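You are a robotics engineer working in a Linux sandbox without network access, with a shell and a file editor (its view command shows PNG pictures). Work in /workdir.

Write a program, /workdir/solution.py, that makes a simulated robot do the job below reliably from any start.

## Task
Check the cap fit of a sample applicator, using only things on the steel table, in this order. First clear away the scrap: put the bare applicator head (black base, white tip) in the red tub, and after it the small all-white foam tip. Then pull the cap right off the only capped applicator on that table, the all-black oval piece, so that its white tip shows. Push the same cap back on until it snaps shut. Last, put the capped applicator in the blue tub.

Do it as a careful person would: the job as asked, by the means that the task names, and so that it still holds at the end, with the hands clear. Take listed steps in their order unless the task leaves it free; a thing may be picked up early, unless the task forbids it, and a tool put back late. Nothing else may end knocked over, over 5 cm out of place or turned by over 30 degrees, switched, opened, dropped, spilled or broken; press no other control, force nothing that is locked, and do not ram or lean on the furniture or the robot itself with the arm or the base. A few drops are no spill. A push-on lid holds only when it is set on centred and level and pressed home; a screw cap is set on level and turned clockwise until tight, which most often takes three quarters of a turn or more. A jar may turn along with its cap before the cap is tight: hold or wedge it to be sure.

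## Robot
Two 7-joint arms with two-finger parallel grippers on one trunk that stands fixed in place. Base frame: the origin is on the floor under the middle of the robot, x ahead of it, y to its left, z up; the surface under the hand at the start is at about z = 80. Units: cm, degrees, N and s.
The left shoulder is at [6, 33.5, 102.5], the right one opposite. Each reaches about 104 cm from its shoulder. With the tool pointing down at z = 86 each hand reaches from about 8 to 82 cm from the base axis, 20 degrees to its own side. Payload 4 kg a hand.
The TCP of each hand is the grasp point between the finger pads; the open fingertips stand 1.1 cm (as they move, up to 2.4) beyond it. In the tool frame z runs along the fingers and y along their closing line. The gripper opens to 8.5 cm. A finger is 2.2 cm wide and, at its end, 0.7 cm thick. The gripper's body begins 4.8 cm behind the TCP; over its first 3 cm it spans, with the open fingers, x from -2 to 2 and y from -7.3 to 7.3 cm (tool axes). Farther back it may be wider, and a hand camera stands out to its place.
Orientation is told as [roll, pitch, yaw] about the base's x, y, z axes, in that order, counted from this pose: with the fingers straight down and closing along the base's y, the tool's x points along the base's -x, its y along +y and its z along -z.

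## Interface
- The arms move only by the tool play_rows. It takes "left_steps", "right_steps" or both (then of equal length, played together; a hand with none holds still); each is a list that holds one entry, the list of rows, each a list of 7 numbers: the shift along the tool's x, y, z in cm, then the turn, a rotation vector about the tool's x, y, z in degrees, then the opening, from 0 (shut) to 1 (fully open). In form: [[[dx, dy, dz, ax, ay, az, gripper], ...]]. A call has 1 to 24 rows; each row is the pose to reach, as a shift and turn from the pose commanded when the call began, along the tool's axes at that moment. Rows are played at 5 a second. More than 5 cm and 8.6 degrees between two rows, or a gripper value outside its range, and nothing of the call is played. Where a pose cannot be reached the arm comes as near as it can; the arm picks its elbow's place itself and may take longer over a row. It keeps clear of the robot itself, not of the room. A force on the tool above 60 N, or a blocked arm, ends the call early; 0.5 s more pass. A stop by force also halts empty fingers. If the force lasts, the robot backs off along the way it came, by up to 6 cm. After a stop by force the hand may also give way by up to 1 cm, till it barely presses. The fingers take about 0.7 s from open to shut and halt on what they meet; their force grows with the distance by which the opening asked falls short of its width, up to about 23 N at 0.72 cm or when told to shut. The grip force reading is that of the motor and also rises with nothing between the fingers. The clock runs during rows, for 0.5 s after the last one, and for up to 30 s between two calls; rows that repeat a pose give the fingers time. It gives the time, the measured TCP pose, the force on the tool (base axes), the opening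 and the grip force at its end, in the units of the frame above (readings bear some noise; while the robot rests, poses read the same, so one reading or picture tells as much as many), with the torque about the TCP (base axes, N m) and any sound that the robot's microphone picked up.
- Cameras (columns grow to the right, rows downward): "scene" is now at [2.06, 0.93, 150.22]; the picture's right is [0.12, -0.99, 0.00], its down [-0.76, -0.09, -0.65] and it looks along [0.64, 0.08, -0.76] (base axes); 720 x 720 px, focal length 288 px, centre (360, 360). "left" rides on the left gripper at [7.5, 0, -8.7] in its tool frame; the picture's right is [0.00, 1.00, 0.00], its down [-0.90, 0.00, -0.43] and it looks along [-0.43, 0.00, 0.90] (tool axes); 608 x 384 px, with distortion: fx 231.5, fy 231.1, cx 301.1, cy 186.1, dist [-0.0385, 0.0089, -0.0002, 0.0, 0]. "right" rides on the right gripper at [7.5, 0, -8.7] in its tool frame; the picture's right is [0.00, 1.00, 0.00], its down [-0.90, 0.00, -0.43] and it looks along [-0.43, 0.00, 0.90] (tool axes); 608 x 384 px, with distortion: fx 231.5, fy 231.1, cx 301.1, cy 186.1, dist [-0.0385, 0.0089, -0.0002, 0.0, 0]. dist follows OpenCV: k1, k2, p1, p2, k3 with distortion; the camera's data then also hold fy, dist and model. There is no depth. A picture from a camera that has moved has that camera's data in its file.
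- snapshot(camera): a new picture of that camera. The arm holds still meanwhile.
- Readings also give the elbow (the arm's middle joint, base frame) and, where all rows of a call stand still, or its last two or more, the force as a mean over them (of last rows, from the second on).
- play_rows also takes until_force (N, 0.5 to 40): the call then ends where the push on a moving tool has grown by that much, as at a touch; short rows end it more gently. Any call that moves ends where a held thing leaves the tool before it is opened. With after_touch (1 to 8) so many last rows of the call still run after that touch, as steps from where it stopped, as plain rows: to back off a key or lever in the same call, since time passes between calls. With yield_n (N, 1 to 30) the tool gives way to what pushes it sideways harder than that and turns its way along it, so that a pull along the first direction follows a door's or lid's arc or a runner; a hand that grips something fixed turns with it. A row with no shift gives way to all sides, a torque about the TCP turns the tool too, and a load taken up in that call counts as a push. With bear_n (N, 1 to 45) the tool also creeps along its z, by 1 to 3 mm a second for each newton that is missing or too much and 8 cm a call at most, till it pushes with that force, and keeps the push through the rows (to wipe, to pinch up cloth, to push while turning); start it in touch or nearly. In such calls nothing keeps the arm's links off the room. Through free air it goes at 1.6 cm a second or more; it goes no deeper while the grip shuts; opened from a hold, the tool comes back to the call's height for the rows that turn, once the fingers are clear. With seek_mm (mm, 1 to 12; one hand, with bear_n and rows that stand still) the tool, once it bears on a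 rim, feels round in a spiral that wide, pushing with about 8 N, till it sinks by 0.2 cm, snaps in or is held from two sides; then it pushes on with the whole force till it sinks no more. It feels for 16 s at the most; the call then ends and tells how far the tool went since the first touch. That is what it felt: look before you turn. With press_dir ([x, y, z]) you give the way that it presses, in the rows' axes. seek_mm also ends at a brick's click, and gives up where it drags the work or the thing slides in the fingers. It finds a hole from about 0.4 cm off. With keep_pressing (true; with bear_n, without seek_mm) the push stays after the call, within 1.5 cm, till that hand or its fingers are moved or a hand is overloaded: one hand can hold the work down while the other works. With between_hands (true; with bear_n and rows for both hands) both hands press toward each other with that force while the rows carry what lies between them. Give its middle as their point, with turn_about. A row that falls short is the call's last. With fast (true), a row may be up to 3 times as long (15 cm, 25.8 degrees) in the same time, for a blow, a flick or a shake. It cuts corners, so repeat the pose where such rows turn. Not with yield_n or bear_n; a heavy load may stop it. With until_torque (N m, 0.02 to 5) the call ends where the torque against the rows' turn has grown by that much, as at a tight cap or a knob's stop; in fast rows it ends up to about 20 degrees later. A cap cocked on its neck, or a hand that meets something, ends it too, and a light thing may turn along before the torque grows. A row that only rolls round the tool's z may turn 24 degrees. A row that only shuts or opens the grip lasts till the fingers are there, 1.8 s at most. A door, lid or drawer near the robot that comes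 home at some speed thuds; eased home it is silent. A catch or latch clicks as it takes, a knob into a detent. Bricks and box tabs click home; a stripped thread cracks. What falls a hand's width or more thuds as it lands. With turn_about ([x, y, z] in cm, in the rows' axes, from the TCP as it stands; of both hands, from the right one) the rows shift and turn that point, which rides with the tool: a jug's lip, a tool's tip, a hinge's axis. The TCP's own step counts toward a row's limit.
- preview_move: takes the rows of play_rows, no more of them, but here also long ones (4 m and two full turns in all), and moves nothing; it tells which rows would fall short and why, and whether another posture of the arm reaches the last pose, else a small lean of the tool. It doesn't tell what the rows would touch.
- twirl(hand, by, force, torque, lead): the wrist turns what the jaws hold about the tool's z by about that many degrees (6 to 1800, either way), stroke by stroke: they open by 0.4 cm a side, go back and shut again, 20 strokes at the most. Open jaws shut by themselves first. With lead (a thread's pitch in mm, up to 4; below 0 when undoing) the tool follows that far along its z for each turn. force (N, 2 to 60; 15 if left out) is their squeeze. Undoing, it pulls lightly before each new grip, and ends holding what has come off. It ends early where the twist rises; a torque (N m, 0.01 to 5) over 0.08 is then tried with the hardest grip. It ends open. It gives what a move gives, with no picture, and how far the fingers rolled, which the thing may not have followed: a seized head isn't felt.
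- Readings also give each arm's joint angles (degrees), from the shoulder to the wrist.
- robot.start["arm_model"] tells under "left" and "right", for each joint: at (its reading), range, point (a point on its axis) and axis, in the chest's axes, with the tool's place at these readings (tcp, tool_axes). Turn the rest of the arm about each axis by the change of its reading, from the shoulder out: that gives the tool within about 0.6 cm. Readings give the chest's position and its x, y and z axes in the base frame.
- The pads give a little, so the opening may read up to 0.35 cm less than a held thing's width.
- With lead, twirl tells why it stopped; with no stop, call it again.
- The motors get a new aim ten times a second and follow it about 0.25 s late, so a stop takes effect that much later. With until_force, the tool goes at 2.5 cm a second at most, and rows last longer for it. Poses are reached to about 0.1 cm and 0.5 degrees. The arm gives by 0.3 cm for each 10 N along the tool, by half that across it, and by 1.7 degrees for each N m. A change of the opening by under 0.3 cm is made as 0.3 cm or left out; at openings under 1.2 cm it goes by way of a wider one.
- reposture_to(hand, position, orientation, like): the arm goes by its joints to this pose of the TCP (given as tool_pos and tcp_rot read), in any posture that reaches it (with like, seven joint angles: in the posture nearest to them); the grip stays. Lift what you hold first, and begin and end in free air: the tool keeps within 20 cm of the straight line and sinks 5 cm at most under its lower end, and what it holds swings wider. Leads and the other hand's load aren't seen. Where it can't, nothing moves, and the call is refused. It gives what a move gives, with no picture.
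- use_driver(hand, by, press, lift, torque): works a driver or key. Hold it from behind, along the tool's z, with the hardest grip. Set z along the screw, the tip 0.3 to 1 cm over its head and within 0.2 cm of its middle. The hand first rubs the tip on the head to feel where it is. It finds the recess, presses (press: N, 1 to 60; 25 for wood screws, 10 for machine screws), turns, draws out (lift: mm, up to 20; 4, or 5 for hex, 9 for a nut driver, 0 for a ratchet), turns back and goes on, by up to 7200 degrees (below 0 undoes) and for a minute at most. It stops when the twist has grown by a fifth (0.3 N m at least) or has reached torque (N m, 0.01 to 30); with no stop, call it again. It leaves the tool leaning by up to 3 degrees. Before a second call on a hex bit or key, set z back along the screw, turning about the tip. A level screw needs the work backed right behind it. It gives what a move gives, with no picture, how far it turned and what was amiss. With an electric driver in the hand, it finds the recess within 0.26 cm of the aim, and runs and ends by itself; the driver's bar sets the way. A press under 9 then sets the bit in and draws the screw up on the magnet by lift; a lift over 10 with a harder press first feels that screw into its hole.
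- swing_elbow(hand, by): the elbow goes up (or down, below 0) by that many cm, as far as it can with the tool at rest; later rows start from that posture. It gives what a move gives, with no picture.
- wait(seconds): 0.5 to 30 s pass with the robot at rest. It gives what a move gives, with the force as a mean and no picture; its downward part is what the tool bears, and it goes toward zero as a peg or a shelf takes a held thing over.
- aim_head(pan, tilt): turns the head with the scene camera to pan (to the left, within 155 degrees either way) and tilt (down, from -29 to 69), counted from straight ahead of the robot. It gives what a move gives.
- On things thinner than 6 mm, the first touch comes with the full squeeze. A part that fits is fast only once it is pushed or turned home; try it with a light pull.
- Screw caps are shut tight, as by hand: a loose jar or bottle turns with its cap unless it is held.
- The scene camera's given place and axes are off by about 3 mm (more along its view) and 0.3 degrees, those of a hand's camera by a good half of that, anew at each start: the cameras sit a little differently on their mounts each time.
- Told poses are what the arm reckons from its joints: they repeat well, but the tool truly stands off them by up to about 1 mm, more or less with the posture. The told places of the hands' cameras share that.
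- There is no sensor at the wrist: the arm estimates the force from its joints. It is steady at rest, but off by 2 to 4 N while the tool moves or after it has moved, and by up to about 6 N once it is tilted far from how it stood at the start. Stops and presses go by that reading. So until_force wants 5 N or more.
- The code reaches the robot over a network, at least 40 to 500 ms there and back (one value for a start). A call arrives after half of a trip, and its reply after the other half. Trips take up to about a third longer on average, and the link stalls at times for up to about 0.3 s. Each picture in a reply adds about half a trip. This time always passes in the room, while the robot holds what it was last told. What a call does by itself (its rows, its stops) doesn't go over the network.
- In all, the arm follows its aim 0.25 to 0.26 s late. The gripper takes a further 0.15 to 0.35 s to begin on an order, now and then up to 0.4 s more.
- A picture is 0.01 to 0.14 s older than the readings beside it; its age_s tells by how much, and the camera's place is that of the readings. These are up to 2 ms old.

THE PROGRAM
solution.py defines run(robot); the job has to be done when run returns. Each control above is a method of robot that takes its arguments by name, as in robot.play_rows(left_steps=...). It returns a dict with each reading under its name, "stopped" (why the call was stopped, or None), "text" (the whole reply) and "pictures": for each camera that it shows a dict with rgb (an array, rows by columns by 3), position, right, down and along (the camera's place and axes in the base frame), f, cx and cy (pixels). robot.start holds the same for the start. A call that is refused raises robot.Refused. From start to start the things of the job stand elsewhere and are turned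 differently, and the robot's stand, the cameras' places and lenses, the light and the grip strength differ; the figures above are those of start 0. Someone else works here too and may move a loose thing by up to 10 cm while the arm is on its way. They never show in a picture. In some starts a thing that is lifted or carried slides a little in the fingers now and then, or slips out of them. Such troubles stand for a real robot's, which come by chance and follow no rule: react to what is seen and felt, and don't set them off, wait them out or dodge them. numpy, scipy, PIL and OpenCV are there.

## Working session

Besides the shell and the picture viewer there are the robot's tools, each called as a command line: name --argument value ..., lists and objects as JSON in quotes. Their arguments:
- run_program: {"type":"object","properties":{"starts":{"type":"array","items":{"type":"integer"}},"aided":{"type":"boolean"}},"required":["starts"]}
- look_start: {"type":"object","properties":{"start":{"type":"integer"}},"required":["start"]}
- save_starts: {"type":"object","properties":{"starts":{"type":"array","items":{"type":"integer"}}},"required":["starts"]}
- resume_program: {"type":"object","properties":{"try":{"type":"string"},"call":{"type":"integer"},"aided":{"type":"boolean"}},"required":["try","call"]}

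Start 0 reads:
clock: 0.0
left_tool_pos: [41.75, 19.21, 113.6]
left_tcp_rot: [0.0, 0.0, 0.0]
left_contact_force: [0.0, 0.0, 0.0]
left_wrist_torque: [0.0, 0.0, 0.0]
left_width: 8.52
left_grasp_force: 0.1
left_joint angles: [4.3, 10.6, -20.9, 78.9, 3.7, 91.2, 155.2]
left_elbow: [13.5, 33.0, 143.89]
right_tool_pos: [42.57, -17.47, 111.82]
right_tcp_rot: [0.1, 0.0, -0.2]
right_contact_force: [0.0, 0.0, 0.0]
right_wrist_torque: [0.0, 0.0, 0.0]
right_width: 8.52
right_grasp_force: 0.1
right_joint angles: [-11.7, 16.6, -47.8, 79.2, 12.1, 89.4, 144.9]
right_elbow: [17.19, -36.13, 142.9]
chest position: [0.0, -0.02, 102.47]
chest axes: [[1.0, 0.0, 0.0], [0.0, 1.0, 0.0], [0.0, 0.0, 1.0]]
head pan, tilt: [7.0, 49.8]
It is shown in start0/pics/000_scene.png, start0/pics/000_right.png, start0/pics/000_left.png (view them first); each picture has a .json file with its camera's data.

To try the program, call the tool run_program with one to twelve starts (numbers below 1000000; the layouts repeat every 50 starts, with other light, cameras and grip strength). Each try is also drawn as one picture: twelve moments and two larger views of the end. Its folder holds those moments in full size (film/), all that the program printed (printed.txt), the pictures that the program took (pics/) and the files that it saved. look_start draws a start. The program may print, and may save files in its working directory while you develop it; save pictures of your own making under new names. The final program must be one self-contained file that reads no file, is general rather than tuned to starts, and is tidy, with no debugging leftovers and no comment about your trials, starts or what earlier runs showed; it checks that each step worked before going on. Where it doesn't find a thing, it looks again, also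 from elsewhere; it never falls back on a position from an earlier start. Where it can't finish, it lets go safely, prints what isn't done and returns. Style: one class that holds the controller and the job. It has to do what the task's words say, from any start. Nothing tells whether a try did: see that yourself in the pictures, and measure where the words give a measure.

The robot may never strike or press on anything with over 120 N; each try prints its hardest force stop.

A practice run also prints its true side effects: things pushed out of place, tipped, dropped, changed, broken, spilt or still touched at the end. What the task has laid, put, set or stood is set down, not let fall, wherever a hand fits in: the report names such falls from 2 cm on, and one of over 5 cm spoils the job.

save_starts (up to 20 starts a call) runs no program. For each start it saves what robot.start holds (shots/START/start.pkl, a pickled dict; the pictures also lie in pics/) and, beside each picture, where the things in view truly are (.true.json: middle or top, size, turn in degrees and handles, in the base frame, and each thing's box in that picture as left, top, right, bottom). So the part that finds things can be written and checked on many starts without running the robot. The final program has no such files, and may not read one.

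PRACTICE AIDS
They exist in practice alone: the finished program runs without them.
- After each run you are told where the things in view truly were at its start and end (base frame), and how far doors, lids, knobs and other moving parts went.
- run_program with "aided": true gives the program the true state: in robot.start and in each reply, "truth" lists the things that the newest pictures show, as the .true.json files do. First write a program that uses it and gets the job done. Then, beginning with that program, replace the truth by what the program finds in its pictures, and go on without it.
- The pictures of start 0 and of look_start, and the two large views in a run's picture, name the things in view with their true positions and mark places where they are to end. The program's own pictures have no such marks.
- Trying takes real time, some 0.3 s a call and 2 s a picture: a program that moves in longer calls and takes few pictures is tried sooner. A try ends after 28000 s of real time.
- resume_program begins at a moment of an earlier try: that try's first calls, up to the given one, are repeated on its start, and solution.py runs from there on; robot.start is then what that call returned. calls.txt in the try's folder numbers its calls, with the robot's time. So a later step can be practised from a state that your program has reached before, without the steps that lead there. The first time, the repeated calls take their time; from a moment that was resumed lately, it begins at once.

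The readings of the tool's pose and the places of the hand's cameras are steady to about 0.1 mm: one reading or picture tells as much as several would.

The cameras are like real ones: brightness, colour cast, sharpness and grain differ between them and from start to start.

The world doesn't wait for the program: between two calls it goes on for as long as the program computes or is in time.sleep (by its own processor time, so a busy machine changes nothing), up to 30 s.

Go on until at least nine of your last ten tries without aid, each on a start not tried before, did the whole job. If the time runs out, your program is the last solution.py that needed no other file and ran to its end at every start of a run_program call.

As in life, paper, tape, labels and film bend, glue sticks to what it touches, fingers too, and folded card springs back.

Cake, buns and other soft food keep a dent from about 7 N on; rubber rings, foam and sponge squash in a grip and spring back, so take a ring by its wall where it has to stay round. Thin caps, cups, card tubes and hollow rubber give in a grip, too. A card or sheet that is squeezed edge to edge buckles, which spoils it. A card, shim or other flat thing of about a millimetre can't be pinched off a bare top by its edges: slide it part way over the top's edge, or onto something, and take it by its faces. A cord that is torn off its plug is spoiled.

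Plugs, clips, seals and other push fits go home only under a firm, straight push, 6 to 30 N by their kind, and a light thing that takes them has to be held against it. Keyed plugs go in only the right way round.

```bash
cd /workdir; ls -laR . | head -50; cat start0/pics/*.json; nproc; free -g; python3 -c "import sys, numpy, scipy, cv2; print(sys.version, numpy.__version__, scipy.__version__, cv2.__version__)"
```

```text
.:
total 16
drwxr-xr-x  4 agent agent 4096 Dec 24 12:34 .
drwxr-xr-x 22 root  root  4096 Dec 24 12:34 ..
drwxr-xr-x  2 agent agent 4096 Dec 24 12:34 pics
drwxr-xr-x  3 agent agent 4096 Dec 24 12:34 start0

./pics:
total 8
drwxr-xr-x 2 agent agent 4096 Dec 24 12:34 .
drwxr-xr-x 4 agent agent 4096 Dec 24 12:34 ..

./start0:
total 12
drwxr-xr-x 3 agent agent 4096 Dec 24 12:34 .
drwxr-xr-x 4 agent agent 4096 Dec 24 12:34 ..
drwxr-xr-x 2 agent agent 4096 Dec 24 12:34 pics

./start0/pics:
total 1164
drwxr-xr-x 2 agent agent   4096 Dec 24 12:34 .
drwxr-xr-x 3 agent agent   4096 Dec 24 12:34 ..
-rw-r--r-- 1 agent agent    270 Jan  1  1970 000_left.json
-rw-r--r-- 1 agent agent 258906 Jan  1  1970 000_left.png
-rw-r--r-- 1 agent agent    270 Jan  1  1970 000_right.json
-rw-r--r-- 1 agent agent 287610 Jan  1  1970 000_right.png
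-rw-r--r-- 1 agent agent    194 Jan  1  1970 000_scene.json
-rw-r--r-- 1 agent agent 615931 Jan  1  1970 000_scene.png
{"position": [34.2, 19.15, 122.32], "right": [0.0002, 1.0, -0.0002], "down": [0.9028, -0.0001, 0.4301], "along": [0.4301, -0.0002, -0.9028], "f": 231.5, "cx": 301.1, "cy": 186.1, "fy": 231.1, "dist": [-0.0385, 0.0089, -0.0002, 0.0, 0], "model": "radial", "age_s": 0.027}{"position": [34.92, -17.46, 120.57], "right": [0.0028, 1.0, 0.0017], "down": [0.9022, -0.0033, 0.4314], "along": [0.4314, 0.0004, -0.9022], "f": 231.5, "cx": 301.1, "cy": 186.1, "fy": 231.1, "dist": [-0.0385, 0.0089, -0.0002, 0.0, 0], "model": "radial", "age_s": 0.031}{"position": [2.06, 0.93, 150.22], "right": [0.1211, -0.9926, 0.0], "down": [-0.7581, -0.0925, -0.6456], "along": [0.6408, 0.0782, -0.7637], "f": 288.4, "cx": 360.0, "cy": 360.0, "age_s": 0.031}2
               total        used        free      shared  buff/cache   available
Mem:               3           0           3           0           0           3
Swap:              0           0           0
3.13.15 (main, Aug  5 2026, 12:25:43) [GCC 15.3.0] 2.3.5 1.16.1 4.12.0
```

View /workdir/start0/pics/000_scene.png

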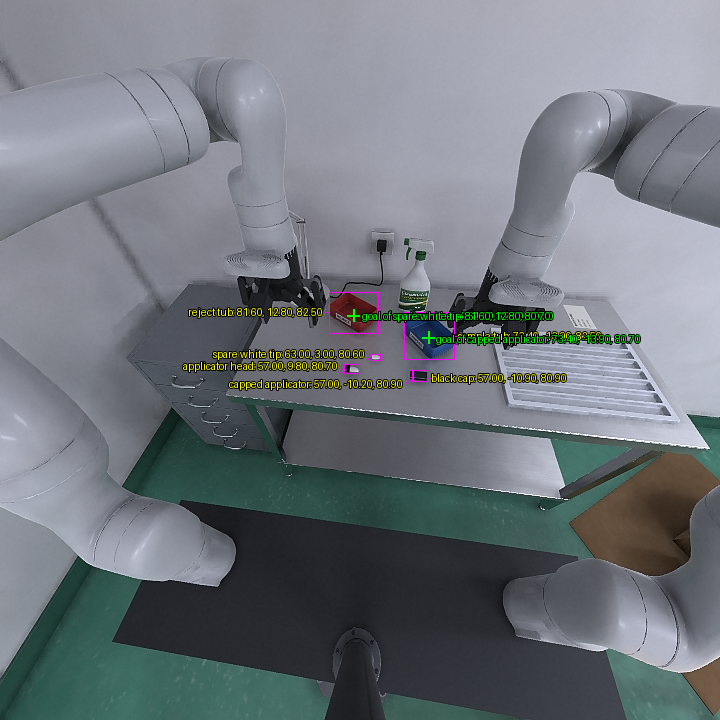

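View /workdir/start0/pics/000_right.png

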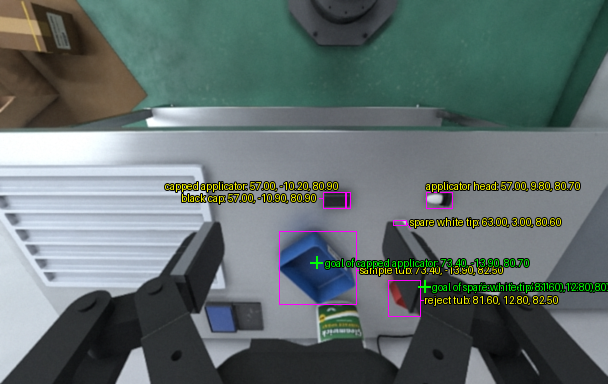

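View /workdir/start0/pics/000_left.png

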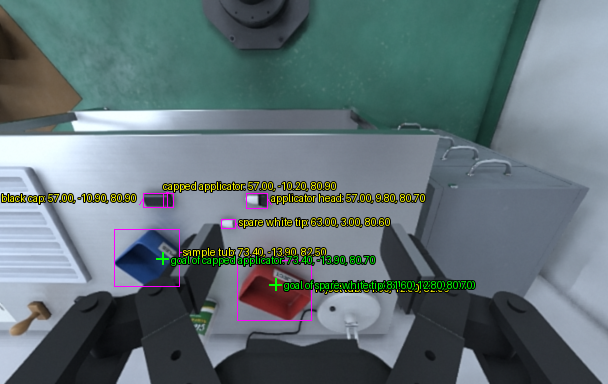

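save_starts --starts '[0,1,2,3,4,5,6,7,8,9,10,11,12,13,14,15,16,17,18,19]'

```text
shots/0: start.pkl, pics/000_scene.true.json, pics/000_right.true.json, pics/000_left.true.json
shots/1: start.pkl, pics/000_scene.true.json, pics/000_right.true.json, pics/000_left.true.json
shots/2: start.pkl, pics/000_scene.true.json, pics/000_right.true.json, pics/000_left.true.json
shots/3: start.pkl, pics/000_scene.true.json, pics/000_right.true.json, pics/000_left.true.json
shots/4: start.pkl, pics/000_scene.true.json, pics/000_right.true.json, pics/000_left.true.json
shots/5: start.pkl, pics/000_scene.true.json, pics/000_right.true.json, pics/000_left.true.json
shots/6: start.pkl, pics/000_scene.true.json, pics/000_right.true.json, pics/000_left.true.json
shots/7: start.pkl, pics/000_scene.true.json, pics/000_right.true.json, pics/000_left.true.json
shots/8: start.pkl, pics/000_scene.true.json, pics/000_right.true.json, pics/000_left.true.json
shots/9: start.pkl, pics/000_scene.true.json, pics/000_right.true.json, pics/000_left.true.json
shots/10: start.pkl, pics/000_scene.true.json, pics/000_right.true.json, pics/000_left.true.json
shots/11: start.pkl, pics/000_scene.true.json, pics/000_right.true.json, pics/000_left.true.json
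shots/12: start.pkl, pics/000_scene.true.json, pics/000_right.true.json, pics/000_left.true.json
shots/13: start.pkl, pics/000_scene.true.json, pics/000_right.true.json, pics/000_left.true.json
shots/14: start.pkl, pics/000_scene.true.json, pics/000_right.true.json, pics/000_left.true.json
shots/15: start.pkl, pics/000_scene.true.json, pics/000_right.true.json, pics/000_left.true.json
shots/16: start.pkl, pics/000_scene.true.json, pics/000_right.true.json, pics/000_left.true.json
shots/17: start.pkl, pics/000_scene.true.json, pics/000_right.true.json, pics/000_left.true.json
shots/18: start.pkl, pics/000_scene.true.json, pics/000_right.true.json, pics/000_left.true.json
shots/19: start.pkl, pics/000_scene.true.json, pics/000_right.true.json, pics/000_left.true.json
```

```bash
cd /workdir; ls shots/0 shots/0/pics; cat shots/0/pics/000_scene.true.json; echo; python3 -c "
import pickle
d=pickle.load(open('shots/0/start.pkl','rb'))
for k,v in d.items():
    if k=='pictures':
        for c,p in v.items():
            print(c,{a:(b if a!='rgb' else b.shape) for a,b in p.items()})
    else: print(k,repr(v))
"
```

```text
shots/0:
pics
start.pkl

shots/0/pics:
000_left.json
000_left.png
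000_left.true.json
000_right.json
000_right.png
000_right.true.json
000_scene.json
000_scene.png
000_scene.true.json
{"time_s": 0.0, "things": [{"name": "applicator head", "centre": [57.0, 9.8, 80.7], "size": [3.1, 1.8, 4.4], "yaw": 0.0, "tilt": 99, "foot_top_z": [79.5, 81.9], "box": [344, 364, 359, 373]}, {"name": "reject tub", "centre": [81.6, 12.8, 82.5], "size": [15.0, 10.5, 5.0], "yaw": 57.0, "tilt": 0, "foot_top_z": [80.0, 85.0], "box": [329, 292, 378, 333]}, {"name": "spare white tip", "centre": [63.0, 3.0, 80.6], "size": [2.1, 1.2, 2.8], "yaw": 0.0, "tilt": 96, "foot_top_z": [79.8, 81.3], "box": [371, 354, 380, 360]}, {"name": "capped applicator", "centre": [57.0, -10.2, 80.9], "size": [3.1, 1.8, 4.4], "yaw": 0.0, "tilt": 90, "foot_top_z": [80.0, 81.8], "box": [409, 370, 413, 380]}, {"name": "sample tub", "centre": [73.4, -13.9, 82.5], "size": [15.0, 10.5, 5.0], "yaw": 38.0, "tilt": 0, "foot_top_z": [80.0, 85.0], "box": [404, 312, 454, 359]}, {"name": "black cap", "centre": [57.0, -10.9, 80.9], "size": [3.1, 1.8, 4.2], "yaw": 0.0, "tilt": 90, "foot_top_z": [80.0, 81.8], "box": [412, 370, 427, 381]}]}
stopped None
text 'clock: 0.0\nleft_tool_pos: [41.75, 19.21, 113.6]\nleft_tcp_rot: [0.0, 0.0, 0.0]\nleft_contact_force: [0.0, 0.0, 0.0]\nleft_wrist_torque: [0.0, 0.0, 0.0]\nleft_width: 8.52\nleft_grasp_force: 0.1\nleft_joint angles: [4.3, 10.6, -20.9, 78.9, 3.7, 91.2, 155.2]\nleft_elbow: [13.5, 33.0, 143.89]\nright_tool_pos: [42.57, -17.47, 111.82]\nright_tcp_rot: [0.1, 0.0, -0.2]\nright_contact_force: [0.0, 0.0, 0.0]\nright_wrist_torque: [0.0, 0.0, 0.0]\nright_width: 8.52\nright_grasp_force: 0.1\nright_joint angles: [-11.7, 16.6, -47.8, 79.2, 12.1, 89.4, 144.9]\nright_elbow: [17.19, -36.13, 142.9]\nchest position: [0.0, -0.02, 102.47]\nchest axes: [[1.0, 0.0, 0.0],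 [0.0, 1.0, 0.0], [0.0, 0.0, 1.0]]\nhead pan, tilt: [7.0, 49.8]'
clock 0.0
left_tool_pos [41.75, 19.21, 113.6]
left_tcp_rot [0.0, 0.0, 0.0]
left_contact_force [0.0, 0.0, 0.0]
left_wrist_torque [0.0, 0.0, 0.0]
left_width 8.52
left_grasp_force 0.1
left_joint angles [4.3, 10.6, -20.9, 78.9, 3.7, 91.2, 155.2]
left_elbow [13.5, 33.0, 143.89]
right_tool_pos [42.57, -17.47, 111.82]
right_tcp_rot [0.1, 0.0, -0.2]
right_contact_force [0.0, 0.0, 0.0]
right_wrist_torque [0.0, 0.0, 0.0]
right_width 8.52
right_grasp_force 0.1
right_joint angles [-11.7, 16.6, -47.8, 79.2, 12.1, 89.4, 144.9]
right_elbow [17.19, -36.13, 142.9]
chest position [0.0, -0.02, 102.47]
chest axes [[1.0, 0.0, 0.0], [0.0, 1.0, 0.0], [0.0, 0.0, 1.0]]
head pan, tilt [7.0, 49.8]
scene {'position': array([  2.06,   0.93, 150.22]), 'right': array([ 0.1211, -0.9926,  0.    ]), 'down': array([-0.7581, -0.0925, -0.6456]), 'along': array([ 0.6408,  0.0782, -0.7637]), 'f': 288.4, 'cx': 360.0, 'cy': 360.0, 'age_s': 0.031, 'rgb': (720, 720, 3)}
right {'position': array([ 34.92, -17.46, 120.57]), 'right': array([0.0028, 1.    , 0.0017]), 'down': array([ 0.9022, -0.0033,  0.4314]), 'along': array([ 4.314e-01,  4.000e-04, -9.022e-01]), 'f': 231.5, 'cx': 301.1, 'cy': 186.1, 'fy': 231.1, 'dist': array([-0.0385,  0.0089, -0.0002,  0.    ,  0.    ]), 'model': 'radial', 'age_s': 0.031, 'rgb': (384, 608, 3)}
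left {'position': array([ 34.2 ,  19.15, 122.32]), 'right': array([ 2.e-04,  1.e+00, -2.e-04]), 'down': array([ 9.028e-01, -1.000e-04,  4.301e-01]), 'along': array([ 4.301e-01, -2.000e-04, -9.028e-01]), 'f': 231.5, 'cx': 301.1, 'cy': 186.1, 'fy': 231.1, 'dist': array([-0.0385,  0.0089, -0.0002,  0.    ,  0.    ]), 'model': 'radial', 'age_s': 0.027, 'rgb': (384, 608, 3)}
arm_model {'left': {'at': [4.29, 10.57, -20.91, 78.95, 3.74, 91.18, 155.21], 'range': [[-175.0, 175.0], [-126.0, 126.0], [-175.0, 175.0], [2.0, 145.0], [-175.0, 175.0], [-117.0, 117.0], [-175.0, 175.0]], 'point': [[6.0, 33.0, -12.84], [6.04, 33.54, 0.0], [9.94, 33.88, 20.68], [13.52, 33.02, 41.4], [32.17, 23.7, 41.87], [41.77, 19.24, 42.08], [41.76, 19.22, 25.34]], 'axis': [[0.0, 0.0, -1.0], [0.0749, 0.9972, 0.0], [0.183, -0.0137, 0.983], [0.4199, 0.9052, -0.0655], [0.9075, -0.4195, 0.0202], [0.4196, 0.9077, -0.0003], [-0.0005, -0.0001, -1.0]], 'slides': [False, False, False, False, False, False, False], 'tcp': [41.75, 19.22, 11.13], 'tool_axes': [[-1.0, 0.0004, 0.0005], [0.0004, 1.0, -0.0001], [-0.0005, -0.0001, -1.0]]}, 'right': {'at': [-11.7, 16.58, -47.76, 79.23, 12.13, 89.37, 144.87], 'range': [[-175.0, 175.0], [-126.0, 126.0], [-175.0, 175.0], [2.0, 145.0], [-175.0, 175.0], [-117.0, 117.0], [-175.0, 175.0]], 'point': [[6.0, -33.0, -12.84], [5.89, -33.53, 0.0], [11.64, -35.37, 20.16], [17.16, -36.07, 40.46], [33.89, -23.62, 40.4], [42.56, -17.54, 40.3], [42.56, -17.49, 23.56]], 'axis': [[0.0, 0.0, 1.0], [0.2028, 0.9792, 0.0], [-0.2793, 0.0579, -0.9584], [-0.5584, 0.8022, 0.2112], [-0.8195, -0.573, 0.0093], [-0.573, 0.8196, 0.001], [-0.0008, -0.0018, 1.0]], 'slides': [False, False, False, False, False, False, False], 'tcp': [42.57, -17.47, 9.35], 'tool_axes': [[-1.0, 0.003, -0.0008], [0.003, 1.0, 0.0018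], [0.0008, 0.0018, -1.0]]}}
```

save_starts --starts '[20,21,22,23,24,25,26,27,28,29,30,31,32,33,34,35,36,37,38,39]'

```text
shots/20: start.pkl, pics/000_scene.true.json, pics/000_right.true.json, pics/000_left.true.json
shots/21: start.pkl, pics/000_scene.true.json, pics/000_right.true.json, pics/000_left.true.json
shots/22: start.pkl, pics/000_scene.true.json, pics/000_right.true.json, pics/000_left.true.json
shots/23: start.pkl, pics/000_scene.true.json, pics/000_right.true.json, pics/000_left.true.json
shots/24: start.pkl, pics/000_scene.true.json, pics/000_right.true.json, pics/000_left.true.json
shots/25: start.pkl, pics/000_scene.true.json, pics/000_right.true.json, pics/000_left.true.json
shots/26: start.pkl, pics/000_scene.true.json, pics/000_right.true.json, pics/000_left.true.json
shots/27: start.pkl, pics/000_scene.true.json, pics/000_right.true.json, pics/000_left.true.json
shots/28: start.pkl, pics/000_scene.true.json, pics/000_right.true.json, pics/000_left.true.json
shots/29: start.pkl, pics/000_scene.true.json, pics/000_right.true.json, pics/000_left.true.json
shots/30: start.pkl, pics/000_scene.true.json, pics/000_right.true.json, pics/000_left.true.json
shots/31: start.pkl, pics/000_scene.true.json, pics/000_right.true.json, pics/000_left.true.json
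shots/32: start.pkl, pics/000_scene.true.json, pics/000_right.true.json, pics/000_left.true.json
shots/33: start.pkl, pics/000_scene.true.json, pics/000_right.true.json, pics/000_left.true.json
shots/34: start.pkl, pics/000_scene.true.json, pics/000_right.true.json, pics/000_left.true.json
shots/35: start.pkl, pics/000_scene.true.json, pics/000_right.true.json, pics/000_left.true.json
shots/36: start.pkl, pics/000_scene.true.json, pics/000_right.true.json, pics/000_left.true.json
shots/37: start.pkl, pics/000_scene.true.json, pics/000_right.true.json, pics/000_left.true.json
shots/38: start.pkl, pics/000_scene.true.json, pics/000_right.true.json, pics/000_left.true.json
shots/39: start.pkl, pics/000_scene.true.json, pics/000_right.true.json, pics/000_left.true.json
```

```bash
cd /workdir; cat > tools_list.py <<'E'
import json,pickle,glob,sys
for s in sorted(int(x.split('/')[1]) for x in glob.glob('shots/*')):
    d=pickle.load(open(f'shots/{s}/start.pkl','rb'))
    th={}
    for c in ('scene','left','right'):
        for t in json.load(open(f'shots/{s}/pics/000_{c}.true.json'))['things']:
            th[t['name']]=t
    print(s,'L',d['left_tool_pos'],d['left_tcp_rot'],'R',d['right_tool_pos'],d['right_tcp_rot'],d['head pan, tilt'],d['chest position'])
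    for n in sorted(th):
        t=th[n]; print('    ',n.ljust(20),t['centre'],t['size'],t['yaw'],t['tilt'],t['foot_top_z'])
E
python3 tools_list.py
```

```text
0 L [41.75, 19.21, 113.6] [0.0, 0.0, 0.0] R [42.57, -17.47, 111.82] [0.1, 0.0, -0.2] [7.0, 49.8] [0.0, -0.02, 102.47]
     applicator head      [57.0, 9.8, 80.7] [3.1, 1.8, 4.4] 0.0 99 [79.5, 81.9]
     black cap            [57.0, -10.9, 80.9] [3.1, 1.8, 4.2] 0.0 90 [80.0, 81.8]
     capped applicator    [57.0, -10.2, 80.9] [3.1, 1.8, 4.4] 0.0 90 [80.0, 81.8]
     reject tub           [81.6, 12.8, 82.5] [15.0, 10.5, 5.0] 57.0 0 [80.0, 85.0]
     sample tub           [73.4, -13.9, 82.5] [15.0, 10.5, 5.0] 38.0 0 [80.0, 85.0]
     spare white tip      [63.0, 3.0, 80.6] [2.1, 1.2, 2.8] 0.0 96 [79.8, 81.3]
1 L [42.52, 17.56, 106.96] [0.0, -0.1, 0.0] R [41.41, -19.99, 116.68] [0.0, 0.1, 0.0] [-1.2, 33.6] [-0.0, 0.01, 102.46]
     applicator head      [62.0, 9.8, 80.7] [3.1, 1.8, 4.4] 0.0 99 [79.5, 81.9]
     black cap            [62.0, -10.9, 80.9] [3.1, 1.8, 4.2] 0.0 90 [80.0, 81.8]
     capped applicator    [62.0, -10.2, 80.9] [3.1, 1.8, 4.4] 0.0 90 [80.0, 81.8]
     reject tub           [78.1, 6.6, 82.5] [15.0, 10.5, 5.0] -101.0 0 [80.0, 85.0]
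     sample tub           [74.7, -24.0, 82.5] [15.0, 10.5, 5.0] -134.0 0 [80.0, 85.0]
     spare white tip      [68.0, 3.0, 80.6] [2.1, 1.2, 2.8] 0.0 96 [79.8, 81.3]
2 L [44.12, 12.92, 113.3] [-0.1, 0.0, -0.1] R [40.08, -22.53, 114.39] [0.1, -0.1, 0.0] [-2.8, 30.6] [-0.01, -0.02, 102.49]
     applicator head      [67.0, 4.8, 80.7] [3.1, 1.8, 4.4] 0.0 99 [79.5, 81.9]
     black cap            [67.0, -15.9, 80.9] [3.1, 1.8, 4.2] 0.0 90 [80.0, 81.8]
     capped applicator    [67.0, -15.2, 80.9] [3.1, 1.8, 4.4] 0.0 90 [80.0, 81.8]
     reject tub           [91.3, 4.6, 82.5] [15.0, 10.5, 5.0] 21.0 0 [80.0, 85.0]
     sample tub           [72.4, -31.1, 82.5] [15.0, 10.5, 5.0] -27.0 0 [80.0, 85.0]
     spare white tip      [73.0, -2.0, 80.6] [2.1, 1.2, 2.8] 0.0 96 [79.8, 81.3]
3 L [43.39, 15.11, 112.37] [0.0, 0.0, -0.1] R [42.15, -18.38, 106.93] [0.1, -0.1, 0.0] [-7.1, 50.9] [-0.01, -0.0, 102.47]
     applicator head      [62.0, 9.8, 80.7] [3.1, 1.8, 4.4] 0.0 99 [79.5, 81.9]
     black cap            [62.0, -10.9, 80.9] [3.1, 1.8, 4.2] 0.0 90 [80.0, 81.8]
     capped applicator    [62.0, -10.2, 80.9] [3.1, 1.8, 4.4] 0.0 90 [80.0, 81.8]
     reject tub           [84.1, 14.8, 82.5] [15.0, 10.5, 5.0] -18.0 0 [80.0, 85.0]
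     sample tub           [61.9, -23.8, 82.5] [15.0, 10.5, 5.0] -138.0 0 [80.0, 85.0]
     spare white tip      [68.0, 3.0, 80.6] [2.1, 1.2, 2.8] 0.0 96 [79.8, 81.3]
4 L [42.14, 18.44, 109.76] [0.0, 0.0, 0.0] R [41.01, -20.77, 109.11] [0.0, 0.0, 0.0] [-7.5, 40.1] [0.01, 0.0, 102.48]
     applicator head      [62.0, 9.8, 80.7] [3.1, 1.8, 4.4] 0.0 99 [79.5, 81.9]
     black cap            [62.0, -10.9, 80.9] [3.1, 1.8, 4.2] 0.0 90 [80.0, 81.8]
     capped applicator    [62.0, -10.2, 80.9] [3.1, 1.8, 4.4] 0.0 90 [80.0, 81.8]
     reject tub           [82.6, 14.6, 82.5] [15.0, 10.5, 5.0] -89.0 0 [80.0, 85.0]
     sample tub           [78.3, -8.3, 82.5] [15.0, 10.5, 5.0] -114.0 0 [80.0, 85.0]
     spare white tip      [68.0, 3.0, 80.6] [2.1, 1.2, 2.8] 0.0 96 [79.8, 81.3]
5 L [44.78, 10.32, 108.2] [0.0, -0.1, 0.0] R [40.68, -21.37, 112.73] [0.0, -0.1, 0.1] [-7.2, 53.8] [-0.0, -0.01, 102.47]
     applicator head      [62.0, 4.8, 80.7] [3.1, 1.8, 4.4] 0.0 99 [79.5, 81.9]
     black cap            [62.0, -15.9, 80.9] [3.1, 1.8, 4.2] 0.0 90 [80.0, 81.8]
     capped applicator    [62.0, -15.2, 80.9] [3.1, 1.8, 4.4] 0.0 90 [80.0, 81.8]
     reject tub           [80.3, -10.7, 82.5] [15.0, 10.5, 5.0] -100.0 0 [80.0, 85.0]
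     sample tub           [66.9, -29.4, 82.5] [15.0, 10.5, 5.0] 172.0 0 [80.0, 85.0]
     spare white tip      [68.0, -2.0, 80.6] [2.1, 1.2, 2.8] 0.0 96 [79.8, 81.3]
6 L [45.34, -7.64, 104.11] [0.0, 0.0, 0.0] R [30.33, -45.04, 113.43] [0.0, 0.0, 0.0] [-52.9, 52.2] [-0.01, -0.02, 102.49]
     applicator head      [54.3, -33.4, 80.7] [3.1, 1.8, 4.4] -45.0 99 [79.5, 81.9]
     black cap            [39.7, -48.0, 80.9] [3.1, 1.8, 4.2] -45.0 90 [80.0, 81.8]
     capped applicator    [40.2, -47.5, 80.9] [3.1, 1.8, 4.4] -45.0 90 [80.0, 81.8]
     reject tub           [72.9, -47.6, 82.5] [15.0, 10.5, 5.0] -117.0 0 [80.0, 85.0]
     sample tub           [38.1, -66.1, 82.5] [15.0, 10.5, 5.0] -68.0 0 [80.0, 85.0]
     spare white tip      [53.7, -42.4, 80.6] [2.1, 1.2, 2.8] -45.0 96 [79.8, 81.3]Traceback (most recent call last):
  File "/workdir/tools_list.py", line 10, in <module>
    t=th[n]; print('    ',n.ljust(20),t['centre'],t['size'],t['yaw'],t['tilt'],t['foot_top_z'])
                                                  ~^^^^^^^^
KeyError: 'size'
```

```bash
cd /workdir; cat > tools_list.py <<'E'
import json,pickle,glob,sys
for s in sorted(int(x.split('/')[1]) for x in glob.glob('shots/*')):
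    d=pickle.load(open(f'shots/{s}/start.pkl','rb'))
    th={}
    for c in ('scene','left','right'):
        for t in json.load(open(f'shots/{s}/pics/000_{c}.true.json'))['things']:
            if 'size' in t or t['name'] not in th: th[t['name']]=t
    print(s,'L',d['left_tool_pos'],'R',d['right_tool_pos'],d['head pan, tilt'],d['chest position'][2])
    print('     ',' | '.join(f"{n[:6]} {th[n].get('centre')} {th[n].get('yaw')}" if 'size' in th[n] else str(th[n]) for n in sorted(th) if n!='black cap'))
E
python3 tools_list.py
```

```text
0 L [41.75, 19.21, 113.6] R [42.57, -17.47, 111.82] [7.0, 49.8] 102.47
      applic [57.0, 9.8, 80.7] 0.0 | capped [57.0, -10.2, 80.9] 0.0 | reject [81.6, 12.8, 82.5] 57.0 | sample [73.4, -13.9, 82.5] 38.0 | spare  [63.0, 3.0, 80.6] 0.0
1 L [42.52, 17.56, 106.96] R [41.41, -19.99, 116.68] [-1.2, 33.6] 102.46
      applic [62.0, 9.8, 80.7] 0.0 | capped [62.0, -10.2, 80.9] 0.0 | reject [78.1, 6.6, 82.5] -101.0 | sample [74.7, -24.0, 82.5] -134.0 | spare  [68.0, 3.0, 80.6] 0.0
2 L [44.12, 12.92, 113.3] R [40.08, -22.53, 114.39] [-2.8, 30.6] 102.49
      applic [67.0, 4.8, 80.7] 0.0 | capped [67.0, -15.2, 80.9] 0.0 | reject [91.3, 4.6, 82.5] 21.0 | sample [72.4, -31.1, 82.5] -27.0 | spare  [73.0, -2.0, 80.6] 0.0
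3 L [43.39, 15.11, 112.37] R [42.15, -18.38, 106.93] [-7.1, 50.9] 102.47
      applic [62.0, 9.8, 80.7] 0.0 | capped [62.0, -10.2, 80.9] 0.0 | reject [84.1, 14.8, 82.5] -18.0 | sample [61.9, -23.8, 82.5] -138.0 | spare  [68.0, 3.0, 80.6] 0.0
4 L [42.14, 18.44, 109.76] R [41.01, -20.77, 109.11] [-7.5, 40.1] 102.48
      applic [62.0, 9.8, 80.7] 0.0 | capped [62.0, -10.2, 80.9] 0.0 | reject [82.6, 14.6, 82.5] -89.0 | sample [78.3, -8.3, 82.5] -114.0 | spare  [68.0, 3.0, 80.6] 0.0
5 L [44.78, 10.32, 108.2] R [40.68, -21.37, 112.73] [-7.2, 53.8] 102.47
      applic [62.0, 4.8, 80.7] 0.0 | capped [62.0, -15.2, 80.9] 0.0 | reject [80.3, -10.7, 82.5] -100.0 | sample [66.9, -29.4, 82.5] 172.0 | spare  [68.0, -2.0, 80.6] 0.0
6 L [45.34, -7.64, 104.11] R [30.33, -45.04, 113.43] [-52.9, 52.2] 102.49
      applic [54.3, -33.4, 80.7] -45.0 | capped [40.2, -47.5, 80.9] -45.0 | reject [72.9, -47.6, 82.5] -117.0 | sample [38.1, -66.1, 82.5] -68.0 | spare  [53.7, -42.4, 80.6] -45.0 | {'name': 'spray bottle trigger', 'centre': [67.4, -66.4, 102.5], 'handles': [[67.8, -65.9, 102.0]], 'moves': 'turns', 'axis': [-0.71, 0.71, 0.0], 'pivot': [67.1, -66.7, 104.8], 'now': -0.0, 'shut_open': [0.0, 20.0], 'box': [304, 230, 307, 243]}
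7 L [37.33, -4.7, 107.97] R [40.52, -58.82, 109.68] [-52.6, 36.3] 102.49
      applic [54.3, -33.3, 80.7] -45.0 | capped [40.2, -47.5, 80.9] -45.0 | ink pa [48.1, -90.5, 80.8] -45.0 | reject [66.5, -49.6, 82.5] 65.0 | sample [34.2, -62.0, 82.5] 162.0 | spare  [53.7, -42.4, 80.6] -45.0 | spray  [64.8, -69.0, 93.5] -135.0
8 L [40.81, 21.23, 113.51] R [41.35, -19.98, 112.36] [-6.2, 40.6] 102.48
      applic [57.0, 14.8, 80.7] 0.0 | capped [57.0, -5.2, 80.9] 0.0 | reject [76.5, 5.3, 82.5] 20.0 | sample [77.5, -18.2, 82.5] 100.0 | spare  [63.0, 8.0, 80.6] 0.0
9 L [42.77, 16.9, 114.73] R [42.68, -17.1, 109.58] [-9.3, 37.2] 102.48
      applic [67.0, 4.8, 80.7] 0.0 | capped [67.0, -15.2, 80.9] 0.0 | reject [93.5, 8.7, 82.5] -89.0 | sample [84.9, -24.8, 82.5] -64.0 | spare  [73.0, -2.0, 80.6] 0.0
10 L [41.56, 19.66, 111.92] R [35.33, -13.02, 115.97] [-2.5, 35.5] 102.5
      applic [62.0, 9.8, 80.7] 0.0 | capped [62.0, -10.2, 80.9] 0.0 | reject [81.2, 5.1, 82.5] -158.0 | sample [78.3, -17.5, 82.5] 172.0 | spare  [68.0, 3.0, 80.6] 0.0
11 L [37.44, -3.72, 110.79] R [38.14, -57.76, 110.86] [-27.7, 38.2] 102.48
      applic [54.3, -33.4, 80.7] -45.0 | capped [40.2, -47.5, 80.9] -45.0 | reject [68.5, -43.5, 82.5] -132.0 | sample [49.7, -58.2, 82.5] 136.0 | spare  [53.7, -42.4, 80.6] -45.0 | spray  [64.8, -69.0, 93.5] -135.0
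12 L [41.62, 19.5, 113.53] R [43.54, -14.8, 111.1] [6.3, 36.1] 102.47
      applic [57.0, 14.8, 80.7] 0.0 | capped [57.0, -5.2, 80.9] 0.0 | reject [81.8, 19.8, 82.5] -9.0 | sample [60.4, -19.7, 82.5] 20.0 | spare  [63.0, 8.0, 80.6] 0.0
13 L [41.84, 19.03, 107.46] R [40.96, -20.93, 111.59] [-11.4, 43.7] 102.48
      applic [67.0, 9.8, 80.7] 0.0 | capped [67.0, -10.2, 80.9] 0.0 | reject [92.4, 8.1, 82.5] 11.0 | sample [85.5, -12.5, 82.5] 32.0 | spare  [73.0, 3.0, 80.6] 0.0
14 L [37.2, -5.51, 116.61] R [39.6, -45.52, 114.38] [-49.5, 37.9] 102.48
      applic [54.3, -33.3, 80.7] -45.0 | capped [40.2, -47.5, 80.9] -45.0 | reject [60.0, -54.1, 82.5] 113.0 | sample [38.9, -66.6, 82.5] 143.0 | spare  [53.7, -42.4, 80.6] -45.0 | spray  [64.8, -69.0, 93.5] -135.0
15 L [54.25, -3.48, 107.79] R [43.49, -45.18, 107.57] [-44.7, 33.6] 102.47
      applic [57.9, -36.9, 80.7] -45.0 | capped [43.7, -51.0, 80.9] -45.0 | reject [73.3, -52.3, 82.5] -62.0 | sample [48.0, -68.8, 82.5] -52.0 | spare  [57.3, -46.0, 80.6] -45.0 | spray  [68.3, -72.5, 93.5] -135.0 | {'name': 'spray bottle trigger', 'centre': [70.9, -69.9, 102.5], 'handles': [[71.4, -69.4, 102.0]], 'moves': 'turns', 'axis': [-0.71, 0.71, 0.0], 'pivot': [70.6, -70.2, 104.8], 'now': -0.0, 'shut_open': [0.0, 20.0]}
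16 L [45.16, 8.54, 111.66] R [40.47, -21.96, 115.4] [-18.3, 48.6] 102.46
      applic [57.0, 4.8, 80.7] 0.0 | capped [57.0, -15.2, 80.9] 0.0 | reject [51.9, -5.9, 82.5] 176.0 | sample [75.3, -24.6, 82.5] -158.0 | spare  [63.0, -2.0, 80.6] 0.0
17 L [42.63, 17.34, 115.18] R [43.93, -13.58, 108.17] [-2.6, 43.9] 102.48
      applic [62.0, 9.8, 80.7] 0.0 | capped [62.0, -10.2, 80.9] 0.0 | reject [78.2, 8.6, 82.5] 86.0 | sample [72.8, -10.1, 82.5] -92.0 | spare  [68.0, 3.0, 80.6] 0.0
18 L [40.54, 21.71, 108.97] R [42.44, -17.62, 115.6] [-11.6, 55.5] 102.48
      applic [62.0, 9.8, 80.7] 0.0 | capped [62.0, -10.2, 80.9] 0.0 | reject [86.7, 12.2, 82.5] 178.0 | sample [79.4, -18.6, 82.5] 135.0 | spare  [68.0, 3.0, 80.6] 0.0
19 L [43.9, 13.88, 114.07] R [42.47, -17.58, 109.83] [-17.5, 46.7] 102.48
      applic [62.0, 4.8, 80.7] 0.0 | capped [62.0, -15.2, 80.9] 0.0 | reject [78.9, 8.6, 82.5] 176.0 | sample [84.3, -13.3, 82.5] 97.0 | spare  [68.0, -2.0, 80.6] 0.0
20 L [43.84, 13.82, 112.91] R [39.34, -23.84, 112.1] [-9.1, 42.9] 102.48
      applic [57.0, 4.8, 80.7] 0.0 | capped [57.0, -15.2, 80.9] 0.0 | reject [67.7, 9.3, 82.5] 3.0 | sample [70.8, -29.8, 82.5] -30.0 | spare  [63.0, -2.0, 80.6] 0.0
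21 L [36.17, 10.34, 115.2] R [46.49, -28.14, 107.76] [-14.3, 47.0] 102.48
      applic [57.0, 4.8, 80.7] 0.0 | capped [57.0, -15.2, 80.9] 0.0 | reject [77.7, 1.0, 82.5] 164.0 | sample [69.3, -20.9, 82.5] 143.0 | spare  [63.0, -2.0, 80.6] 0.0
22 L [36.09, 10.62, 116.19] R [48.26, -24.87, 107.5] [-10.1, 46.3] 102.47
      applic [62.0, 9.8, 80.7] 0.0 | capped [62.0, -10.2, 80.9] 0.0 | reject [80.4, 11.4, 82.5] 164.0 | sample [62.2, -24.5, 82.5] -45.0 | spare  [68.0, 3.0, 80.6] 0.0
23 L [43.22, 15.66, 111.02] R [40.71, -21.35, 109.35] [0.8, 33.2] 102.49
      applic [67.0, 4.8, 80.7] 0.0 | capped [67.0, -15.2, 80.9] 0.0 | reject [90.5, 5.2, 82.5] 53.0 | sample [80.0, -20.8, 82.5] 144.0 | spare  [73.0, -2.0, 80.6] 0.0
24 L [43.91, 13.78, 114.01] R [42.06, -18.52, 109.2] [-1.4, 36.8] 102.48
      applic [62.0, 4.8, 80.7] 0.0 | capped [62.0, -15.2, 80.9] 0.0 | reject [82.0, 2.7, 82.5] -172.0 | sample [80.7, -13.3, 82.5] -20.0 | spare  [68.0, -2.0, 80.6] 0.0
25 L [35.94, 11.06, 116.35] R [49.5, -22.49, 106.24] [-15.7, 40.7] 102.47
      applic [57.0, 9.8, 80.7] 0.0 | capped [57.0, -10.2, 80.9] 0.0 | reject [72.5, 3.1, 82.5] -98.0 | sample [58.2, -24.0, 82.5] -18.0 | spare  [63.0, 3.0, 80.6] 0.0 | {'name': 'spray bottle trigger', 'centre': [89.6, -4.3, 102.5], 'handles': [[89.6, -3.6, 102.0]], 'moves': 'turns', 'axis': [-1.0, 0.0, 0.0], 'pivot': [89.6, -4.7, 104.8], 'now': -0.0, 'shut_open': [0.0, 20.0], 'box': [292, 298, 296, 311]}
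26 L [41.09, 20.6, 115.8] R [48.22, -25.08, 106.35] [9.1, 49.9] 102.46
      applic [62.0, 4.8, 80.7] 0.0 | capped [62.0, -15.2, 80.9] 0.0 | reject [84.3, 10.3, 82.5] 174.0 | sample [82.1, -7.2, 82.5] 6.0 | spare  [68.0, -2.0, 80.6] 0.0
27 L [49.26, 22.88, 106.79] R [43.18, -15.91, 106.11] [-7.7, 49.1] 102.48
      applic [62.0, 9.8, 80.7] 0.0 | capped [62.0, -10.2, 80.9] 0.0 | reject [82.0, 9.6, 82.5] 125.0 | sample [69.5, -22.4, 82.5] 0.0 | spare  [68.0, 3.0, 80.6] 0.0
28 L [44.27, 12.41, 111.51] R [40.16, -22.38, 109.97] [-2.3, 46.8] 102.5
      applic [62.0, 4.8, 80.7] 0.0 | capped [62.0, -15.2, 80.9] 0.0 | reject [83.6, -5.7, 82.5] -93.0 | sample [70.8, -21.3, 82.5] -89.0 | spare  [68.0, -2.0, 80.6] 0.0
29 L [42.71, 16.98, 107.44] R [43.1, -16.15, 110.02] [-7.6, 35.8] 102.47
      applic [57.0, 14.8, 80.7] 0.0 | capped [57.0, -5.2, 80.9] 0.0 | reject [80.3, 14.3, 82.5] 167.0 | sample [76.9, -11.9, 82.5] 96.0 | spare  [63.0, 8.0, 80.6] 0.0
30 L [35.03, 13.66, 116.52] R [48.2, -25.01, 107.89] [-3.0, 49.9] 102.48
      applic [62.0, 9.8, 80.7] 0.0 | capped [62.0, -10.2, 80.9] 0.0 | reject [77.4, 9.8, 82.5] -97.0 | sample [76.6, -10.9, 82.5] 28.0 | spare  [68.0, 3.0, 80.6] 0.0
31 L [54.25, -2.39, 107.58] R [41.89, -46.6, 111.84] [-42.7, 36.4] 102.48
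      applic [54.3, -33.4, 80.7] -45.0 | capped [40.2, -47.5, 80.9] -45.0 | reject [74.8, -49.8, 82.5] 64.0 | sample [52.8, -59.3, 82.5] 10.0 | spare  [53.7, -42.4, 80.6] -45.0 | spray  [64.8, -69.0, 93.5] -135.0
32 L [41.73, 19.31, 113.31] R [40.41, -21.98, 115.85] [3.9, 46.7] 102.48
      applic [62.0, 9.8, 80.7] 0.0 | capped [62.0, -10.2, 80.9] 0.0 | reject [86.0, 13.0, 82.5] -49.0 | sample [64.1, -25.2, 82.5] 166.0 | spare  [68.0, 3.0, 80.6] 0.0
33 L [45.87, -2.89, 117.09] R [39.54, -48.63, 116.17] [-47.0, 33.5] 102.47
      applic [54.3, -33.4, 80.7] -45.0 | capped [40.2, -47.5, 80.9] -45.0 | reject [63.6, -51.5, 82.5] 133.0 | sample [44.9, -70.1, 82.5] 88.0 | spare  [53.7, -42.4, 80.6] -45.0 | spray  [64.8, -69.0, 93.5] -135.0 | {'name': 'spray bottle trigger', 'centre': [67.4, -66.4, 102.5], 'handles': [[67.8, -65.9, 102.0]], 'moves': 'turns', 'axis': [-0.71, 0.71, 0.0], 'pivot': [67.1, -66.7, 104.8], 'now': -0.0, 'shut_open': [0.0, 20.0]}
34 L [37.11, -6.15, 114.5] R [39.98, -61.87, 107.46] [-42.3, 38.7] 102.47
      applic [54.3, -33.4, 80.7] -45.0 | capped [40.2, -47.5, 80.9] -45.0 | ink pa [48.1, -90.5, 80.8] -45.0 | reject [70.5, -50.0, 82.5] 143.0 | sample [47.6, -66.4, 82.5] -140.0 | spare  [53.7, -42.4, 80.6] -45.0 | spray  [64.8, -69.0, 93.5] -135.0 | {'name': 'spray bottle trigger', 'centre': [67.4, -66.4, 102.5], 'handles': [[67.8, -65.9, 102.0]], 'moves': 'turns', 'axis': [-0.71, 0.71, 0.0], 'pivot': [67.1, -66.7, 104.8], 'now': -0.0, 'shut_open': [0.0, 20.0], 'box': [359, 293, 365, 307]}
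35 L [43.6, 14.59, 110.21] R [42.78, -16.86, 106.46] [-0.9, 52.4] 102.47
      applic [57.0, 9.8, 80.7] 0.0 | capped [57.0, -10.2, 80.9] 0.0 | reject [81.5, 6.6, 82.5] -8.0 | sample [62.0, -23.9, 82.5] 150.0 | spare  [63.0, 3.0, 80.6] 0.0
36 L [43.35, 15.24, 111.91] R [42.91, -16.54, 110.52] [-14.4, 38.1] 102.46
      applic [62.0, 9.8, 80.7] 0.0 | capped [62.0, -10.2, 80.9] 0.0 | reject [82.4, 1.6, 82.5] -81.0 | sample [79.7, -26.2, 82.5] -157.0 | spare  [68.0, 3.0, 80.6] 0.0
37 L [35.18, 13.36, 117.01] R [41.54, -19.8, 110.36] [-1.9, 34.5] 102.47
      applic [62.0, 9.8, 80.7] 0.0 | capped [62.0, -10.2, 80.9] 0.0 | reject [87.6, 13.7, 82.5] 95.0 | sample [76.2, -22.8, 82.5] 167.0 | spare  [68.0, 3.0, 80.6] 0.0
38 L [36.18, 10.33, 114.44] R [42.04, -18.64, 109.54] [0.4, 35.0] 102.48
      applic [57.0, 9.8, 80.7] 0.0 | capped [57.0, -10.2, 80.9] 0.0 | reject [77.9, 12.9, 82.5] 13.0 | sample [67.2, -24.7, 82.5] 98.0 | spare  [63.0, 3.0, 80.6] 0.0
39 L [42.46, 17.77, 110.18] R [40.9, -21.08, 113.51] [-14.5, 51.8] 102.47
      applic [62.0, 9.8, 80.7] 0.0 | capped [62.0, -10.2, 80.9] 0.0 | reject [81.4, 2.2, 82.5] -85.0 | sample [71.9, -20.5, 82.5] 6.0 | spare  [68.0, 3.0, 80.6] 0.0
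```

save_starts --starts '[40,41,42,43,44,45,46,47,48,49]'

```text
shots/40: start.pkl, pics/000_scene.true.json, pics/000_right.true.json, pics/000_left.true.json
shots/41: start.pkl, pics/000_scene.true.json, pics/000_right.true.json, pics/000_left.true.json
shots/42: start.pkl, pics/000_scene.true.json, pics/000_right.true.json, pics/000_left.true.json
shots/43: start.pkl, pics/000_scene.true.json, pics/000_right.true.json, pics/000_left.true.json
shots/44: start.pkl, pics/000_scene.true.json, pics/000_right.true.json, pics/000_left.true.json
shots/45: start.pkl, pics/000_scene.true.json, pics/000_right.true.json, pics/000_left.true.json
shots/46: start.pkl, pics/000_scene.true.json, pics/000_right.true.json, pics/000_left.true.json
shots/47: start.pkl, pics/000_scene.true.json, pics/000_right.true.json, pics/000_left.true.json
shots/48: start.pkl, pics/000_scene.true.json, pics/000_right.true.json, pics/000_left.true.json
shots/49: start.pkl, pics/000_scene.true.json, pics/000_right.true.json, pics/000_left.true.json
```

```bash
cd /workdir; mkdir -p view; python3 - <<'E'
import pickle, numpy as np, cv2
from PIL import Image
def mont(starts,name,cam,cols,scale=1):
    ims=[]
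    for s in starts:
        d=pickle.load(open(f'shots/{s}/start.pkl','rb'))
        im=d['pictures'][cam]['rgb'].copy()
        im=cv2.resize(im,None,fx=scale,fy=scale,interpolation=cv2.INTER_AREA)
        cv2.putText(im,str(s),(5,25),0,0.8,(255,255,0),2)
        ims.append(im)
    rows=[np.hstack(ims[i:i+cols]) for i in range(0,len(ims),cols)]
    Image.fromarray(np.vstack(rows)).save(name)
mont([0,1,6,7,16,25],'view/m_scene.png','scene',3,0.9)
mont([0,1,6,7,16,25,2,12,17],'view/m_right.png','right',3)
mont([0,1,6,7,16,25,2,12,17],'view/m_left.png','left',3)
E
```

```text
(no output)
```

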